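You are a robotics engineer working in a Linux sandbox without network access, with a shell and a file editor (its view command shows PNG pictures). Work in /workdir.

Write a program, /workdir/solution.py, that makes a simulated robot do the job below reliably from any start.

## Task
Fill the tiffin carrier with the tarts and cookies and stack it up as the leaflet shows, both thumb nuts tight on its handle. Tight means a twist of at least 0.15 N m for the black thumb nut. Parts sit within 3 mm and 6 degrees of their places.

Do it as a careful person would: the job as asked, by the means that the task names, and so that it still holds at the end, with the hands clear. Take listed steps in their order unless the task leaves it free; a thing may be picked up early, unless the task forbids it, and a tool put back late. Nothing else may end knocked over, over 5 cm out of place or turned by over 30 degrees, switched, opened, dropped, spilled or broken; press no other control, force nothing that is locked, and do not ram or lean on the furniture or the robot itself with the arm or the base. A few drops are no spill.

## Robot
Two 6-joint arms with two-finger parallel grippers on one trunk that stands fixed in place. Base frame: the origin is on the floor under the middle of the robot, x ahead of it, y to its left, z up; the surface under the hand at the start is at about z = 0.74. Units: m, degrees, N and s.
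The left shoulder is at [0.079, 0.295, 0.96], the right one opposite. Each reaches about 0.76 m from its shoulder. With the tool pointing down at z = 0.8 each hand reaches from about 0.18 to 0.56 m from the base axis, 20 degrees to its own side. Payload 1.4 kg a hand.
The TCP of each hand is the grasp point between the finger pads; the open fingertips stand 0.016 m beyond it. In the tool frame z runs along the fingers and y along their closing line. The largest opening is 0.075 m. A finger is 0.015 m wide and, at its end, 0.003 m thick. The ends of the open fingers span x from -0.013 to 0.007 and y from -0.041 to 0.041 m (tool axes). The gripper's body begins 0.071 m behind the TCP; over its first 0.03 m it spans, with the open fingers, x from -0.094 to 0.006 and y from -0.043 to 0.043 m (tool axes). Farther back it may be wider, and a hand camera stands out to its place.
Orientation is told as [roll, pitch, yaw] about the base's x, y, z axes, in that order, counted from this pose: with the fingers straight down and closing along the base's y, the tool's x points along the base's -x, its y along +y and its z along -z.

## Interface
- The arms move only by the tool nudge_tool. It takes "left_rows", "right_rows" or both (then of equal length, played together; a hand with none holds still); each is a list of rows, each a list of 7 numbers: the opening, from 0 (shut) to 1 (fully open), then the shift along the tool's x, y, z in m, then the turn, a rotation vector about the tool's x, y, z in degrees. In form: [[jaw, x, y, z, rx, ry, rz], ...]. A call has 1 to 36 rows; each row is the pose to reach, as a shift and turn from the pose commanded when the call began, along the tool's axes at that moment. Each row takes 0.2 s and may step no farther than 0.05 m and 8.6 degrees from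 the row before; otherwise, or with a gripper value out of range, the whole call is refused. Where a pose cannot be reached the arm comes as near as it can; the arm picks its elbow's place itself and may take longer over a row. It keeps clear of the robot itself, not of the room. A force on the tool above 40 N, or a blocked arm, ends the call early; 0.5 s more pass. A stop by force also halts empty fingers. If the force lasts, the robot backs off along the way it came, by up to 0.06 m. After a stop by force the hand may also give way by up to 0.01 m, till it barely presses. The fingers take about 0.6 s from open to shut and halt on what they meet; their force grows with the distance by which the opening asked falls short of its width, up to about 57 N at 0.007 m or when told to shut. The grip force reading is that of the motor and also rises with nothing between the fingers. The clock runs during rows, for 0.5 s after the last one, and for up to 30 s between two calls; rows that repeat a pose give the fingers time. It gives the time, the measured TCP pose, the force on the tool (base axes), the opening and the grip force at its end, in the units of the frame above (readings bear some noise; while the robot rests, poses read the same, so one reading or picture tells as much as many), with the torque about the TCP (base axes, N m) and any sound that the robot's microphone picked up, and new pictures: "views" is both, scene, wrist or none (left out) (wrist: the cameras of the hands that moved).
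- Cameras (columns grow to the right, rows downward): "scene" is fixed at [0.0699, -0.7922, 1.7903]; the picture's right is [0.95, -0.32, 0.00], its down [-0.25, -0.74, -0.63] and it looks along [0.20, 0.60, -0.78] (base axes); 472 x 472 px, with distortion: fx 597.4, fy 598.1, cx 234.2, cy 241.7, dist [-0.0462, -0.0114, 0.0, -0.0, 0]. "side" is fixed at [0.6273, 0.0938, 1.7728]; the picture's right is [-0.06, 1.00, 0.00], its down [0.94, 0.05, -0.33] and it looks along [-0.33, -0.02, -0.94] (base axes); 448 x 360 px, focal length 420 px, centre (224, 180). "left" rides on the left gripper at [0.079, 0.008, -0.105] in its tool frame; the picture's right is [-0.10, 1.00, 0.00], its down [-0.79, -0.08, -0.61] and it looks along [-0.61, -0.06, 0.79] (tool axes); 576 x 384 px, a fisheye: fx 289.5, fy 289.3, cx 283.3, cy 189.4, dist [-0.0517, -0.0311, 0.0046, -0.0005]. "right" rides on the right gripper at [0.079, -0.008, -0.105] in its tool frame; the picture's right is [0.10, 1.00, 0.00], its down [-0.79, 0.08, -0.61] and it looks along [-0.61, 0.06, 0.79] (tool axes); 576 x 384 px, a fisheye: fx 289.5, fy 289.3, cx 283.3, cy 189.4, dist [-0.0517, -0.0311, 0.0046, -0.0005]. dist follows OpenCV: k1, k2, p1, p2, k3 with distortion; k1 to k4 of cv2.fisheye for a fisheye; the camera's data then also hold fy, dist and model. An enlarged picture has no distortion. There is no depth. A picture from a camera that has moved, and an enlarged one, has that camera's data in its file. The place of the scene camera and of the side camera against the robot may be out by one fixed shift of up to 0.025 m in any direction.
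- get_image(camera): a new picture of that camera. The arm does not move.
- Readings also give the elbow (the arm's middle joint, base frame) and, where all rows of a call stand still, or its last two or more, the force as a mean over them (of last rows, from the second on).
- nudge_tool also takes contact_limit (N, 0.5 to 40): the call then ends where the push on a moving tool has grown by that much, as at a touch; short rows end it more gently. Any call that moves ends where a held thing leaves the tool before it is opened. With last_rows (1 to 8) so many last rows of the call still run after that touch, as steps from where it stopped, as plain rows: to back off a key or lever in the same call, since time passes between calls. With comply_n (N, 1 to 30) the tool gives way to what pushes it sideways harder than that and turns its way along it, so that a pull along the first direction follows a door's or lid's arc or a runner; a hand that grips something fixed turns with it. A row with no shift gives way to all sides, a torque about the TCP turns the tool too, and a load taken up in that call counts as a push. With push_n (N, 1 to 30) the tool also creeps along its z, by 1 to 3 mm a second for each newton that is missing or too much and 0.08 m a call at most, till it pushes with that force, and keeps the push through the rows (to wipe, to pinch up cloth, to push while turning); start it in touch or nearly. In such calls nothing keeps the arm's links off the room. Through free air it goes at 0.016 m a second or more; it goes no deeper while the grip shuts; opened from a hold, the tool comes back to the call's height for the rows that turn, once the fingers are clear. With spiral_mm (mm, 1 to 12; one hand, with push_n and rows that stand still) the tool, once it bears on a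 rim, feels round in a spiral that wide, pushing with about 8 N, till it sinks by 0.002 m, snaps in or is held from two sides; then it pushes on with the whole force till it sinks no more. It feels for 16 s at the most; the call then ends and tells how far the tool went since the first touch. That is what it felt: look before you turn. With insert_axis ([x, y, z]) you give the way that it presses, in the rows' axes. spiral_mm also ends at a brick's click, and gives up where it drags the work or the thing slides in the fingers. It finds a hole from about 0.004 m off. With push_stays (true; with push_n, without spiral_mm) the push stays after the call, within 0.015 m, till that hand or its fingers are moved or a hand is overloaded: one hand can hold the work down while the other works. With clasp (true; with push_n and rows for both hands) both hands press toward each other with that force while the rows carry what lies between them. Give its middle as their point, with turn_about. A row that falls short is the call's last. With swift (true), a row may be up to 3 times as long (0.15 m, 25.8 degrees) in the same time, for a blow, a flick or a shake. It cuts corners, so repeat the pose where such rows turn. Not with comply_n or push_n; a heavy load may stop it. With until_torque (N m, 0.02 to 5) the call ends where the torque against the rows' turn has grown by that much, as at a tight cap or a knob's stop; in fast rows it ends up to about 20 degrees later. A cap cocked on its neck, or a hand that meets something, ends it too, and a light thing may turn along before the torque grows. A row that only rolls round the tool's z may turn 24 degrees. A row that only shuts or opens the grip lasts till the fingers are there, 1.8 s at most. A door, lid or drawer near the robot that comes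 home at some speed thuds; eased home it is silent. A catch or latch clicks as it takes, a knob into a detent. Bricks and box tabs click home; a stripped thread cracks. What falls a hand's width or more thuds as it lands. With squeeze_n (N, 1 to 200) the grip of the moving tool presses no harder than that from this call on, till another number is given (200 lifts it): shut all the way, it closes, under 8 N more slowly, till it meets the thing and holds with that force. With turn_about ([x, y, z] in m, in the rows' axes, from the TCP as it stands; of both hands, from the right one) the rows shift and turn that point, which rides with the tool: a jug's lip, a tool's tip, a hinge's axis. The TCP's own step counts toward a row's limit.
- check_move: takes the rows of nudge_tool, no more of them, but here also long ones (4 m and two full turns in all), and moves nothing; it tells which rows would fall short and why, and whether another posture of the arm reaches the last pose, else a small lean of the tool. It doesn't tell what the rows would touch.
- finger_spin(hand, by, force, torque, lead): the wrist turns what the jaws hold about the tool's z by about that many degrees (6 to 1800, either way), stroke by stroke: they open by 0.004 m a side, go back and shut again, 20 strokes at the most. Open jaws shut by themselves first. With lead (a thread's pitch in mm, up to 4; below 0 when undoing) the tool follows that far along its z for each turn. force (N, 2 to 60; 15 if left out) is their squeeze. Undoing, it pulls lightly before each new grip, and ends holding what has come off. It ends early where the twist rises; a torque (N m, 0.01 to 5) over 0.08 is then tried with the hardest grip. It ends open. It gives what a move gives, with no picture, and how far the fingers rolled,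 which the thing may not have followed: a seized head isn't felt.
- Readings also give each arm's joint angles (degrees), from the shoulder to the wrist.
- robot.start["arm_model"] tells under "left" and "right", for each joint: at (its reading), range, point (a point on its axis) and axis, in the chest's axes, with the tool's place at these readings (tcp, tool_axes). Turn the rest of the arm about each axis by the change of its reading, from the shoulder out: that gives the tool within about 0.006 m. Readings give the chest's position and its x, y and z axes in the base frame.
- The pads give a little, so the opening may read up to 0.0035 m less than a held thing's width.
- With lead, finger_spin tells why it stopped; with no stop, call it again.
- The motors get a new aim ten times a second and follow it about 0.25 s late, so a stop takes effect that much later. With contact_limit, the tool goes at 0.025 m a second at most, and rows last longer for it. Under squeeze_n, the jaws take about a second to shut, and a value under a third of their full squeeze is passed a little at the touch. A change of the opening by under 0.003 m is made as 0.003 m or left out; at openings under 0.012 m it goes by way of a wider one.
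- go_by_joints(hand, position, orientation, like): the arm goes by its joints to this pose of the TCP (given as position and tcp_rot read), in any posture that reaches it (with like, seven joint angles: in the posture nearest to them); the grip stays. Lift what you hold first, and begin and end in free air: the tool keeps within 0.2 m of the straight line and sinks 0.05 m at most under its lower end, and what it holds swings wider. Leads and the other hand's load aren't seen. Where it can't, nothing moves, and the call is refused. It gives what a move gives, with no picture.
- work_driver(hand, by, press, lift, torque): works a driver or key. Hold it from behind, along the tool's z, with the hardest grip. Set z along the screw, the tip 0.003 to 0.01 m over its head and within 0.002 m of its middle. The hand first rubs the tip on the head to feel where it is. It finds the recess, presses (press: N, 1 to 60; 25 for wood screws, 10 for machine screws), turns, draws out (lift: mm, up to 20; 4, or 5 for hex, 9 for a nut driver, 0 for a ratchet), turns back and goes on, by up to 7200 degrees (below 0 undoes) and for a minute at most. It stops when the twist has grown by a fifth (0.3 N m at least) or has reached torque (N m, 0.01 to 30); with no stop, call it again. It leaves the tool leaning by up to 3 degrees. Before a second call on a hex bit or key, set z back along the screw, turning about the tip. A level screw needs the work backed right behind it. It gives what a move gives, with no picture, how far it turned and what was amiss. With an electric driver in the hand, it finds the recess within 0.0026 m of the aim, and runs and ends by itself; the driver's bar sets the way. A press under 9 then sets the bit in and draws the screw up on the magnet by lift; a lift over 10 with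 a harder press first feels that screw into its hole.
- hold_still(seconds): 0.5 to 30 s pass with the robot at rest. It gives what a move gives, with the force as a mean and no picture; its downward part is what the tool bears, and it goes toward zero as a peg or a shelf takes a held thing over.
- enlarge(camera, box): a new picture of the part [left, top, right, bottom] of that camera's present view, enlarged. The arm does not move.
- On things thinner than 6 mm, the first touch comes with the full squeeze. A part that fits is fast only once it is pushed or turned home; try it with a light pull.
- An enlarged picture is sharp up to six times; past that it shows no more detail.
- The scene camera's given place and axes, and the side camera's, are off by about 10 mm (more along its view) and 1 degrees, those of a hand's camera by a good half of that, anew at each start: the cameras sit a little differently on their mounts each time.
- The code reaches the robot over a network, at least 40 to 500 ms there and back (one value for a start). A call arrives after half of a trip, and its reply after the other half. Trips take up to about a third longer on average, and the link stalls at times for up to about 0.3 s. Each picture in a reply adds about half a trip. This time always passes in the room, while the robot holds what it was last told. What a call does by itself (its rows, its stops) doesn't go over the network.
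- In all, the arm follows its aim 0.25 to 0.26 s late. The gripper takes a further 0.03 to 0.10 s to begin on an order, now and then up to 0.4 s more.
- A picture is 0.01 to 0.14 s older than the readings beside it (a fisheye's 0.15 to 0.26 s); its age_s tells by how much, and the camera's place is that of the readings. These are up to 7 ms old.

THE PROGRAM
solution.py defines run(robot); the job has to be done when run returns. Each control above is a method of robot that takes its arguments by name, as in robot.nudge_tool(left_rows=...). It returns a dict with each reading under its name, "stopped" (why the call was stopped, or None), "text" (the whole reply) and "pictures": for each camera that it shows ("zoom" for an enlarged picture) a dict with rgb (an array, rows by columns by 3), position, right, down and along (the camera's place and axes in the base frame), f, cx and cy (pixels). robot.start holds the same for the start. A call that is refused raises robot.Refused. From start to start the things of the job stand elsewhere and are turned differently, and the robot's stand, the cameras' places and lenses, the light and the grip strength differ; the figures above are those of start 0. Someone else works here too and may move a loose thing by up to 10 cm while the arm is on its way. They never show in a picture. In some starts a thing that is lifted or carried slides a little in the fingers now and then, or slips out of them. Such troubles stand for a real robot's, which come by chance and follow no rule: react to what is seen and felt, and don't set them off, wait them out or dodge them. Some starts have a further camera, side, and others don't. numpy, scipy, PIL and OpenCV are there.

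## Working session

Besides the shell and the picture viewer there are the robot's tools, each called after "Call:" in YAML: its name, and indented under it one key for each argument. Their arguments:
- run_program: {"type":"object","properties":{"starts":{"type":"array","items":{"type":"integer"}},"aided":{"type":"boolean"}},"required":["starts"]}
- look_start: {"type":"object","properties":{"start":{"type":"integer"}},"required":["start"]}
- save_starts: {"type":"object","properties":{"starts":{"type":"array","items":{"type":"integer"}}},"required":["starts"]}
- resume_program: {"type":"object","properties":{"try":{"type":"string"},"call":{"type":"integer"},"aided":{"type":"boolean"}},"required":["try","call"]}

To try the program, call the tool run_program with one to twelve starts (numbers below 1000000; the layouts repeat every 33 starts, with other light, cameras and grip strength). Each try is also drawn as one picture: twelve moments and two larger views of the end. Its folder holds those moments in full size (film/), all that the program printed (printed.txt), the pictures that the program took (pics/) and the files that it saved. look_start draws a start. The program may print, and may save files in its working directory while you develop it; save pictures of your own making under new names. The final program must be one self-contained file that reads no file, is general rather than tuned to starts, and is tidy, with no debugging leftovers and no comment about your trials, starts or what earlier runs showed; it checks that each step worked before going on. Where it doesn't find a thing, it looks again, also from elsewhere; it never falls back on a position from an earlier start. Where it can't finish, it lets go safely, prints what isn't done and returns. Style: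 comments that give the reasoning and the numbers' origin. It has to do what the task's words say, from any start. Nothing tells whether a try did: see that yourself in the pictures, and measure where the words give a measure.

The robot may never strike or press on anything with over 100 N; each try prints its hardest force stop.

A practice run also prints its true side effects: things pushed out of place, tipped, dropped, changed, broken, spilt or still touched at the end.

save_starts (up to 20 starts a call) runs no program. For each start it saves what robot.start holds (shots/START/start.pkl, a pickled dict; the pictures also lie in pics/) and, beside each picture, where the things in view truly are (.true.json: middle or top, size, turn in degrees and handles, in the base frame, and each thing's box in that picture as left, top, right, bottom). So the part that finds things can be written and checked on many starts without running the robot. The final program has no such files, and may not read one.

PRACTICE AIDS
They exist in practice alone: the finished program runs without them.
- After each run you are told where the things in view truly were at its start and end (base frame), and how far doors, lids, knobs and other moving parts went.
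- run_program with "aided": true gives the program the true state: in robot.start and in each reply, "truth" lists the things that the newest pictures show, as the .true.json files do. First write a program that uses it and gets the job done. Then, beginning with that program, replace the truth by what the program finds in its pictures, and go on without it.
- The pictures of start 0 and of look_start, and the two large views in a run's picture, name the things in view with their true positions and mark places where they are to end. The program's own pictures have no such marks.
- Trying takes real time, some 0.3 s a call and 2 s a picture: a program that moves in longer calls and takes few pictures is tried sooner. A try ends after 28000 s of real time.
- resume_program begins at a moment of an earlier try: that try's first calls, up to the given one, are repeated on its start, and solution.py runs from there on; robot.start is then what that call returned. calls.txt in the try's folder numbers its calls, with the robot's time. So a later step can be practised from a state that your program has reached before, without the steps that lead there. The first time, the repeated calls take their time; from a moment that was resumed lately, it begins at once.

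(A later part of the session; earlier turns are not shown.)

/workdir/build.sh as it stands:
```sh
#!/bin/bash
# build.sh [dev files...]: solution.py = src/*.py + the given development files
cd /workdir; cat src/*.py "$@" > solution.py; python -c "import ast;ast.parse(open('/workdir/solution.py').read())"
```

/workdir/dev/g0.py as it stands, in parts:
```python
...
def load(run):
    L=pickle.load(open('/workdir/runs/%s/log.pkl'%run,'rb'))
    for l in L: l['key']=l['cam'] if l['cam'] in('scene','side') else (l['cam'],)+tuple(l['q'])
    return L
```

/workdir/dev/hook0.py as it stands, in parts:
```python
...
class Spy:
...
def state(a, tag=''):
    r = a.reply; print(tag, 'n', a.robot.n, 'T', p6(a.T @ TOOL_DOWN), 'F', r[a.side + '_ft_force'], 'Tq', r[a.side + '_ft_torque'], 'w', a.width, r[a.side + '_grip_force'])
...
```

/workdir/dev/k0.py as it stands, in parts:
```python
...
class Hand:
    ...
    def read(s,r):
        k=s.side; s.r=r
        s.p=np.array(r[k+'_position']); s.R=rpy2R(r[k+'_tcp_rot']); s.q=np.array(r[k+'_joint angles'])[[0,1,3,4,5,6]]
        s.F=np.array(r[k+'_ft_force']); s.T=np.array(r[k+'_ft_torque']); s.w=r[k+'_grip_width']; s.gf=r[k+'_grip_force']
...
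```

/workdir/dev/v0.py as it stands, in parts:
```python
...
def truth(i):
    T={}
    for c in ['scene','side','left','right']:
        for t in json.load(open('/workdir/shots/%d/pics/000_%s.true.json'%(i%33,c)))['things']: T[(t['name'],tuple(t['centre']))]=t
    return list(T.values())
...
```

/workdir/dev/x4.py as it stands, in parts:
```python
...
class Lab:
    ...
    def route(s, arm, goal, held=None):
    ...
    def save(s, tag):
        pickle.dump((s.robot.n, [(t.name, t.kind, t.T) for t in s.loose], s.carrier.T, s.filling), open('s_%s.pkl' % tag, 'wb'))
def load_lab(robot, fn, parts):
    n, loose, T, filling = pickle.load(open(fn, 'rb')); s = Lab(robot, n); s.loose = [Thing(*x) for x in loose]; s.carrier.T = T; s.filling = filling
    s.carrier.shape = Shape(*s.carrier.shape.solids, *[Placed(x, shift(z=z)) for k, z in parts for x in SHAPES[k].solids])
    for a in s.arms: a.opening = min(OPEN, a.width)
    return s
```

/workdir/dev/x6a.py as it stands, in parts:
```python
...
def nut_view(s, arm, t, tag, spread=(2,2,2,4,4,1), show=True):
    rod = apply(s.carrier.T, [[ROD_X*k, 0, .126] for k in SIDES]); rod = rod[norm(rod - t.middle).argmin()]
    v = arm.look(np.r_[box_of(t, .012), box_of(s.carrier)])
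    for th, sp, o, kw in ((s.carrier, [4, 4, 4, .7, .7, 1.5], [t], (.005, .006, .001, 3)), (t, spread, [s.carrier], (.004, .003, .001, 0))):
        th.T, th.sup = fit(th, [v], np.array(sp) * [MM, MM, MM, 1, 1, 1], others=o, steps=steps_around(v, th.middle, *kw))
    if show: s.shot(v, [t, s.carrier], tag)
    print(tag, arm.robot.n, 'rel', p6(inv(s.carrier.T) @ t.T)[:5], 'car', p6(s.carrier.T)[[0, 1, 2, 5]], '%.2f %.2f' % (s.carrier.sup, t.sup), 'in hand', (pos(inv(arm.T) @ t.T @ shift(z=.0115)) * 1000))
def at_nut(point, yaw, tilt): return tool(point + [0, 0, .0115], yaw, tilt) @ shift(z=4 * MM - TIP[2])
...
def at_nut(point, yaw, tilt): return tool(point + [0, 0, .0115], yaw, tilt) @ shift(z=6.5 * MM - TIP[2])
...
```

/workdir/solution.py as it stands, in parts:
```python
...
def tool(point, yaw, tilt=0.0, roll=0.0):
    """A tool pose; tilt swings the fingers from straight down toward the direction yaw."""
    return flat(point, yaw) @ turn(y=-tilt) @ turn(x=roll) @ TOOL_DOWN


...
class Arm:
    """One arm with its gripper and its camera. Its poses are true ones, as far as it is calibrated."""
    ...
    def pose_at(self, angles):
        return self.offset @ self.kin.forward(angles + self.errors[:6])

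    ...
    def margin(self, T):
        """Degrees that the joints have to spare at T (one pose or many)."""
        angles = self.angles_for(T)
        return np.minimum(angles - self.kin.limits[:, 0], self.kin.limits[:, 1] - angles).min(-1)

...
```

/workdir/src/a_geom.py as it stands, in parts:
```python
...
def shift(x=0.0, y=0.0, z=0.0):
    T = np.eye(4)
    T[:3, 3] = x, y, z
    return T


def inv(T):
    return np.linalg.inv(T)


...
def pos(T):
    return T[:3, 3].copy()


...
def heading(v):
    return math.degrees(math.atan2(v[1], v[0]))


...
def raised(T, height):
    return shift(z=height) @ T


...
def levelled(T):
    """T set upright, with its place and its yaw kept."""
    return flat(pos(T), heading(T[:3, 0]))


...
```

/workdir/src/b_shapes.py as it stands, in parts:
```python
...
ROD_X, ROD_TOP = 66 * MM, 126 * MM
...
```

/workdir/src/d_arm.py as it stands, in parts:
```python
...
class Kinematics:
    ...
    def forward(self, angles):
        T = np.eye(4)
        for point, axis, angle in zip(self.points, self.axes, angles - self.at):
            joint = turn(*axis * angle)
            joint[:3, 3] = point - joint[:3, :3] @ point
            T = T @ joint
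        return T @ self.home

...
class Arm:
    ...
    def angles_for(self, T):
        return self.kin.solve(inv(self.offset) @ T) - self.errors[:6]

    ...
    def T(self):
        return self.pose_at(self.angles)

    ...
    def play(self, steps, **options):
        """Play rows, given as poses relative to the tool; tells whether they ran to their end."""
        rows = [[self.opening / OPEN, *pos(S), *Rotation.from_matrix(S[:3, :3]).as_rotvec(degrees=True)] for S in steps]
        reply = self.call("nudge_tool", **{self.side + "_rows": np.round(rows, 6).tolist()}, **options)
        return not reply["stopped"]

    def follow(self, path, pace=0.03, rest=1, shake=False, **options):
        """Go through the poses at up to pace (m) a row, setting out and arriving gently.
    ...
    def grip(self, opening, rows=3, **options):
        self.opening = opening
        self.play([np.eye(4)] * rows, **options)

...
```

Call:
resume_program:
  try: "021_start0"
  call: 435

```text
start 0: the program ran to its end; ended at 1275 s after 29 calls; force stops 0; side effects: tiffin nut0 is still touched; picture: runs/022_start0/film.png
truly, at the start (base frame, m): tiffin carrier base middle [0.44, 0.05, 0.803], turned -90.0 degrees; green tiffin tier middle [0.304, 0.433, 0.755], turned 18.0 degrees; baked pineapple tart middle [0.394, -0.184, 0.759], turned 106.0 degrees; baked pineapple tart middle [0.228, -0.188, 0.751], turned -98.0 degrees; baked pineapple tart middle [0.243, 0.108, 0.751], turned -37.0 degrees; baked pineapple tart middle [0.553, -0.034, 0.751], turned 155.0 degrees; yellow tiffin tier middle [0.262, 0.234, 0.755], turned -75.0 degrees; chocolate tart middle [0.506, -0.097, 0.754], turned -96.0 degrees; chocolate tart middle [0.554, 0.081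, 0.751], turned -48.0 degrees; chocolate tart middle [0.627, -0.234, 0.751], turned 127.0 degrees; chocolate tart middle [0.33, -0.331, 0.751], turned -125.0 degrees; pink tiffin tier middle [0.497, 0.372, 0.755], turned 0.0 degrees; cashew cookie middle [0.253, -0.009, 0.751], turned 142.0 degrees; cashew cookie middle [0.51, -0.17, 0.751], turned 29.0 degrees; cashew cookie middle [0.276, -0.278, 0.751], turned 82.0 degrees; cashew cookie middle [0.27, -0.337, 0.751], turned -170.0 degrees
truly, at the end (base frame, m): tiffin carrier base middle [0.444, 0.051, 0.803], turned -106.0 degrees; green tiffin tier middle [0.444, 0.05, 0.763], turned -106.0 degrees; baked pineapple tart middle [0.243, 0.108, 0.751], turned -37.0 degrees; baked pineapple tart middle [0.553, -0.034, 0.751], turned 155.0 degrees; yellow tiffin tier middle [0.445, 0.051, 0.793], turned -106.0 degrees; chocolate tart middle [0.506, -0.097, 0.754], turned -96.0 degrees; chocolate tart middle [0.554, 0.081, 0.751], turned -48.0 degrees; chocolate tart middle [0.627, -0.234, 0.751], turned 127.0 degrees; chocolate tart middle [0.33, -0.331, 0.751], turned -125.0 degrees; pink tiffin tier middle [0.445, 0.051, 0.823], turned -106.0 degrees; cashew cookie middle [0.253, -0.009, 0.751], turned 142.0 degrees; cashew cookie middle [0.51, -0.17, 0.751], turned 29.0 degrees; cashew cookie middle [0.276, -0.278, 0.751], turned 82.0 degrees; cashew cookie middle [0.27, -0.337, 0.751], turned -170.0 degrees; blue tiffin lid middle [0.444, 0.051, 0.852], turned 74.0 degrees; tiffin handle middle [0.444, 0.051, 0.876], turned -106.0 degrees
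435
spun 436 rel [ 68.32   1.51 113.82  -0.56  -0.66] car [434.17  48.26 742.12 -94.16] 0.69 0.76 in hand [-1.72  0.46 10.29]
spun 438 rel [ 70.07  -0.29 114.09  -0.86  -0.07] car [436.97  50.7  741.99 -94.49] 0.74 0.70 in hand [-0.02  0.12  9.34]
84 84.8 tz 0.07 t6 -0.07 [1.7, 0.8, -0.3] 
83 84.1 tz 0.13 t6 -0.09 [0.8, -0.6, 2.7] 
82 83.1 tz 0.16 t6 -0.16 [0.7, 0.5, 2.2]  443 rel [ 70.08   0.27 114.26  -1.07   0.01] car [436.7   50.85 742.07 -94.98] 0.74 0.74 in hand [-0.15  1.26  9.13]
81 82.2 tz 0.19 t6 -0.12 [2.4, 1.0, 0.3] 
80 81.3 tz 0.15 t6 -0.21 [1.4, -0.5, 1.4] 
79 80.4 tz 0.24 t6 -0.17 [1.2, 0.8, 0.6]  447 rel [ 70.38   0.01 114.39  -1.15   0.04] car [436.8   51.09 742.17 -95.31] 0.73 0.73 in hand [-0.08  1.09  8.59]
77 78.4 tz 0.21 t6 -0.18 [1.8, 0.1, 0.7] 
75 76.5 tz 0.11 t6 -0.16 [1.1, -0.2, 2.2] 
73 74.6 tz 0.23 t6 -0.26 [-4.2, -3.0, -0.1]  451 rel [ 69.62   0.06 114.02  -1.24   0.08] car [437.71  50.09 741.65 -97.08] 0.73 0.74 in hand [-0.85  1.17  9.84]
71 72.6 tz 0.27 t6 -0.26 [0.8, -0.1, 0.8] 
69 70.9 tz 0.25 t6 -0.23 [1.8, 0.1, 0.5] 
67 69.3 tz 0.22 t6 -0.34 [-0.8, 0.2, 1.9]  455 rel [ 70.1   -0.   114.37  -1.41   0.26] car [439.24  50.76 741.82 -99.51] 0.71 0.73 in hand [-0.57  0.59  9.15]
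63 65.2 tz 0.27 t6 -0.31 [0.3, 0.8, 1.1] 
59 61.5 tz 0.19 t6 -0.33 [-0.1, 1.7, 1.2] 
55 57.7 tz 0.19 t6 -0.33 [0.1, 1.0, 0.5]  459 rel [ 74.18  -5.85 116.01  -1.32  -0.14] car [ 446.65   54.03  741.62 -103.02] 0.58 0.52 in hand [ 2.14 -1.78  6.16]
56 57.8 tz 0.12 t6 -0.26 [-0.4, 3.1, 0.9] 
57 58.2 tz 0.04 t6 -0.12 [0.0, 1.7, 0.8] 
58 58.9 tz 0.00 t6 -0.11 [-3.1, 0.1, -1.2]  463 rel [ 72.63  -0.99 115.31  -1.4    0.15] car [ 446.     52.6   742.04 -107.06] 0.72 0.75 in hand [1.63 0.16 6.31]
59 59.7 tz -0.01 t6 -0.11 [-3.3, 0.1, -0.2] 
['stopped', 'text', 't', 'left_position', 'left_tcp_rot', 'left_ft_force', 'left_mean force', 'left_ft_torque', 'left_grip_width', 'left_grip_force', 'left_joint angles', 'left_elbow', 'right_position', 'right_tcp_rot', 'right_ft_force', 'right_mean force', 'right_ft_torque', 'right_grip_width', 'right_grip_force', 'right_joint angles', 'right_elbow', "right joints allow a turn about the tool's z of", 'chest position', 'chest axes', 'pictures']
```

```bash
cd /workdir
cat > dev/x11.py <<'E'
def tighten(s, arm, t, y0, tilt, steps):
    p = pos(t.T); ys = y0 - np.r_[0, np.cumsum(steps)]
    H = [arm.kin.forward(arm.angles_for(at_nut(p, y, tilt))) for y in ys]; out = []
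    for k in range(1, len(H)):
        arm.play([inv(H[k - 1]) @ H[k]] * 2); r = arm.reply; tq = np.array(r[arm.side + '_ft_torque'])
        out.append('%d:%.1f %.2f %.2f' % (ys[k], heading(-arm.T[:3, 0]), tq[2], tq @ arm.read[:3, 2]))
    print(arm.side, ' | '.join(out))
def run(robot):
    s = load_lab(robot, '/workdir/runs/021_start0/s_k25.pkl', [('tier',.008),('tier',.038),('tier',.068),('lid',.098),('handle',.1055)])
    L, R = s.arms; a, b = s.loose[-2:]
    s.carrier.T = levelled(s.carrier.T); b.T = s.carrier.T @ shift(ROD_X, 0, .1113); a.T = s.carrier.T @ shift(-ROD_X, 0, .112)
    def there(arm, t, k, yaw, tilt):
        for _ in range(2):
            nut_view(s, arm, t, 'v', (.5, .5, 1, .5, .5, 1)); t.T = s.carrier.T @ shift(k * ROD_X, 0, .1115); t.T = levelled(t.T); arm.follow([at_nut(pos(t.T), yaw, tilt)], pace=.01, shake=True)
    R.follow([at_nut(pos(b.T), y, 30) for y in (115, 105, 95, 85)], shake=True); there(R, b, 1, 85, 30)
    L.opening = .034; s.route(L, raised(at_nut(pos(a.T), -55, 30), .02)); there(L, a, -1, -55, 30)
    L.grip(0, squeeze_n=200); state(L); R.grip(0, squeeze_n=200); state(R)
    tighten(s, R, b, 85, 30, [3] * 16)
    R.grip(.034); R.follow([at_nut(pos(b.T), y, 30) for y in (45, 55, 65, 75, 85)], shake=True); there(R, b, 1, 85, 30); R.grip(0)
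    s.save('held')
    for k in range(8):
        tighten(s, L, a, -55, 30, [10] * 4); L.grip(.034); L.follow([at_nut(pos(a.T), y, 30) for y in (-85, -75, -65, -55)], shake=True); L.grip(0)
    nut_view(s, L, a, 'v', (.5, .5, 1, .5, .5, 1))
E
./build.sh dev/hook0.py dev/x4.py dev/x6a.py dev/x11.py
```

```text
(no output)
```

Call:
resume_program:
  try: "021_start0"
  call: 435

```text
start 0: the program crashed; ended at 1302 s after 36 calls; force stops 0; side effects: tiffin nut0 is still touched; tiffin nut1 is still touched; picture: runs/023_start0/film.png
truly, at the start (base frame, m): tiffin carrier base middle [0.44, 0.05, 0.803], turned -90.0 degrees; green tiffin tier middle [0.304, 0.433, 0.755], turned 18.0 degrees; baked pineapple tart middle [0.394, -0.184, 0.759], turned 106.0 degrees; baked pineapple tart middle [0.228, -0.188, 0.751], turned -98.0 degrees; baked pineapple tart middle [0.243, 0.108, 0.751], turned -37.0 degrees; baked pineapple tart middle [0.553, -0.034, 0.751], turned 155.0 degrees; yellow tiffin tier middle [0.262, 0.234, 0.755], turned -75.0 degrees; chocolate tart middle [0.506, -0.097, 0.754], turned -96.0 degrees; chocolate tart middle [0.554, 0.081, 0.751], turned -48.0 degrees; chocolate tart middle [0.627, -0.234, 0.751], turned 127.0 degrees; chocolate tart middle [0.33, -0.331, 0.751], turned -125.0 degrees; pink tiffin tier middle [0.497, 0.372, 0.755], turned 0.0 degrees; cashew cookie middle [0.253, -0.009, 0.751], turned 142.0 degrees; cashew cookie middle [0.51, -0.17, 0.751], turned 29.0 degrees; cashew cookie middle [0.276, -0.278, 0.751], turned 82.0 degrees; cashew cookie middle [0.27, -0.337, 0.751], turned -170.0 degrees
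truly, at the end (base frame, m): tiffin carrier base middle [0.435, 0.046, 0.803], turned -99.0 degrees; green tiffin tier middle [0.436, 0.046, 0.763], turned -99.0 degrees; baked pineapple tart middle [0.243, 0.108, 0.751], turned -37.0 degrees; baked pineapple tart middle [0.553, -0.034, 0.751], turned 155.0 degrees; yellow tiffin tier middle [0.436, 0.047, 0.793], turned -99.0 degrees; chocolate tart middle [0.506, -0.097, 0.754], turned -96.0 degrees; chocolate tart middle [0.554, 0.081, 0.751], turned -48.0 degrees; chocolate tart middle [0.627, -0.234, 0.751], turned 127.0 degrees; chocolate tart middle [0.33, -0.331, 0.751], turned -125.0 degrees; pink tiffin tier middle [0.436, 0.046, 0.823], turned -99.0 degrees; cashew cookie middle [0.253, -0.009, 0.751], turned 142.0 degrees; cashew cookie middle [0.51, -0.17, 0.751], turned 29.0 degrees; cashew cookie middle [0.276, -0.278, 0.751], turned 82.0 degrees; cashew cookie middle [0.27, -0.337, 0.751], turned -170.0 degrees; blue tiffin lid middle [0.435, 0.046, 0.852], turned 81.0 degrees; tiffin handle middle [0.435, 0.046, 0.876], turned -99.0 degrees
437 rel [ 68.    -0.62 113.2   -0.07  -0.7 ] car [437.19  50.52 741.94 -94.55] 0.74 0.68 in hand [-0.08 -1.3   8.36]
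v 439 rel [ 65.88  -0.05 112.4   -0.13  -0.8 ] car [437.52  50.57 742.29 -94.65] 0.74 0.71 in hand [-1.75 -0.87  8.19]
v 442 rel [-69.44  -2.28 114.52   0.05   0.11] car [437.47  43.56 741.34 -94.67] 0.68 0.68 in hand [ 8.88  0.51 25.3 ]
v 444 rel [-65.66   0.15 112.8   -0.04   0.7 ] car [437.57  43.05 741.63 -94.68] 0.70 0.72 in hand [-1.23  0.54  8.48]
 n 446 T [440.79 114.17 873.36   0.34 -29.79 -55.16] F [0.0, 1.0, 0.2] Tq [0.08, -0.09, -0.01] w 0.0223 57.3
 n 447 T [432.55 -21.15 873.08  -0.24 -30.15  85.14] F [-1.7, -0.5, 0.7] Tq [0.01, -0.09, 0.0] w 0.0223 57.2
right 82:83.4 0.27 -0.20 | 79:80.8 0.33 -0.18 | 76:77.8 0.25 -0.22 | 73:75.0 0.27 -0.20 | 70:72.1 0.34 -0.27 | 67:69.6 0.34 -0.34 | 64:66.8 0.35 -0.33 | 61:63.7 0.37 -0.36 | 58:60.8 0.45 -0.39 | 55:58.0 0.47 -0.38 | 52:55.3 0.45 -0.47 | 49:52.5 0.44 -0.43 | 46:49.4 0.50 -0.48 | 43:46.6 0.52 -0.47 | 40:43.7 0.56 -0.53 | 37:40.9 0.50 -0.48
v 466 rel [ 64.56   5.85 111.87  -0.08  -0.25] car [434.92  48.67 741.15 -97.71] 0.60 0.29 in hand [ 3.11 -2.19  6.94]
v 468 rel [ 65.27   1.63 111.48   0.13  -0.55] car [ 434.03   48.52  742.28 -100.03] 0.74 0.48 in hand [-3.28  5.03  8.46]
Traceback (most recent call last):
  File "solution.py", line 1011, in run
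    tighten(s, L, a, -55, 30, [10] * 4); L.grip(.034); L.follow([at_nut(pos(a.T), y, 30) for y in (-85, -75, -65, -55)], shake=True); L.grip(0)
    ~~~~~~~^^^^^^^^^^^^^^^^^^^^^^^^^^^^
  File "solution.py", line 994, in tighten
    arm.play([inv(H[k - 1]) @ H[k]] * 2); r = arm.reply; tq = np.array(r[arm.side + '_ft_torque'])
    ~~~~~~~~^^^^^^^^^^^^^^^^^^^^^^^^^^^^
  File "solution.py", line 672, in play
    reply = self.call("nudge_tool", **{self.side + "_rows": np.round(rows, 6).tolist()}, **options)
  File "solution.py", line 665, in call
    reply = getattr(self.robot, name)(**arguments)
  File "solution.py", line 793, in f
    r = getattr(s.robot, name)(**kw); s.n += 1
Refused: row 1 steps farther than a row can; nothing moved
```

```bash
cd /workdir
cat > /tmp/t.py <<'E'
import pickle,sys; sys.path.insert(0,'/workdir/dev')
from v0 import *
np.set_printoptions(suppress=True,linewidth=200,precision=3)
A=[];T=[];Z=set()
for i in range(33):
    s=pickle.load(open('/workdir/shots/%d/start.pkl'%i,'rb')); A.append(s['left_position']+s['left_tcp_rot']+s['right_position']+s['right_tcp_rot'])
    for t in truth(i):
        if 'tier' in t['name']: T.append(t['centre']); Z.add(t['foot_top_z'][0])
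A=np.array(A); print(A.min(0)); print(A.max(0)); T=np.array(T); print(T.min(0),T.max(0),Z)
E
python /tmp/t.py
cat > dev/x12.py <<'E'
SURVEY = (((.24, .38, .97), 15, 0), ((.42, .36, .96), 10, 10), ((.36, .36, .95), -70, 5), ((.42, .10, .96), 10, 12), ((.35, .12, .95), 60, 5), ((.25, .09, .97), -15, 0))
def run(robot):
    arms = [Arm(Spy(robot), s) for s in ('left', 'right')]; out = []
    def go(arm, T):
        a, b = arm.angles, arm.angles_for(T); print(arm.side, 'margin %.0f' % arm.margin(T), end=' ') if arm.margin(T) < 3 else None
        arm.follow([arm.pose_at(q) for q in np.linspace(a, b, 9)[1:]], pace=.04, rest=0, shake=True)
    def park(arm):
        k = 1 if arm.side == 'left' else -1; go(arm, tool([.2, .47 * k, .97], 50 * k))
    park(arms[1])
    for arm, k in zip(arms, (1, -1)):
        for (x, y, z), yaw, tilt in SURVEY[::-k]:
            go(arm, tool([x, y * k, z], yaw * k, tilt)); out.append((arm.side, arm.reply, robot.get_image(camera=arm.side)['pictures'][arm.side]))
        park(arm)
    pickle.dump((robot.start, out), open('survey.pkl', 'wb'))
E
./build.sh dev/hook0.py dev/x12.py; python - <<'E'
exec(open('/workdir/solution.py').read())
class Rb: start=pickle.load(open('/workdir/shots/0/start.pkl','rb'))
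a=Arm(Rb,'left')
for p,yaw,tilt in SURVEY: print(a.angles_for(tool(p,yaw,tilt)), a.margin(tool(p,yaw,tilt)))
E
```

```text
[ 0.251  0.005  0.955 -0.5   -0.4   -0.3    0.254 -0.545  0.957 -0.8   -0.5   -0.2  ]
[ 0.377  0.431  1.022  0.9    1.1    0.1    0.355 -0.033  1.022  0.6    0.8    0.3  ]
[0.253 0.094 0.755] [0.737 0.539 0.755] {0.74}
[-22.35  -6.84 113.28  73.56  90.    -7.35] 14.43756363481151
[-9.49 20.93 83.35 65.72 90.09  0.5 ] 22.27797803283704
[ -5.98   8.56 101.48  68.76  85.15 -75.93] 19.244283659796423
[28.32 30.65 69.1  70.79 97.41 37.7 ] 17.210366840556333
[26.88 15.34 93.22 71.17 94.99 86.87] 16.82610107031293
[43.6  10.67 95.16 74.17 90.   28.59] 13.831799764846807
```

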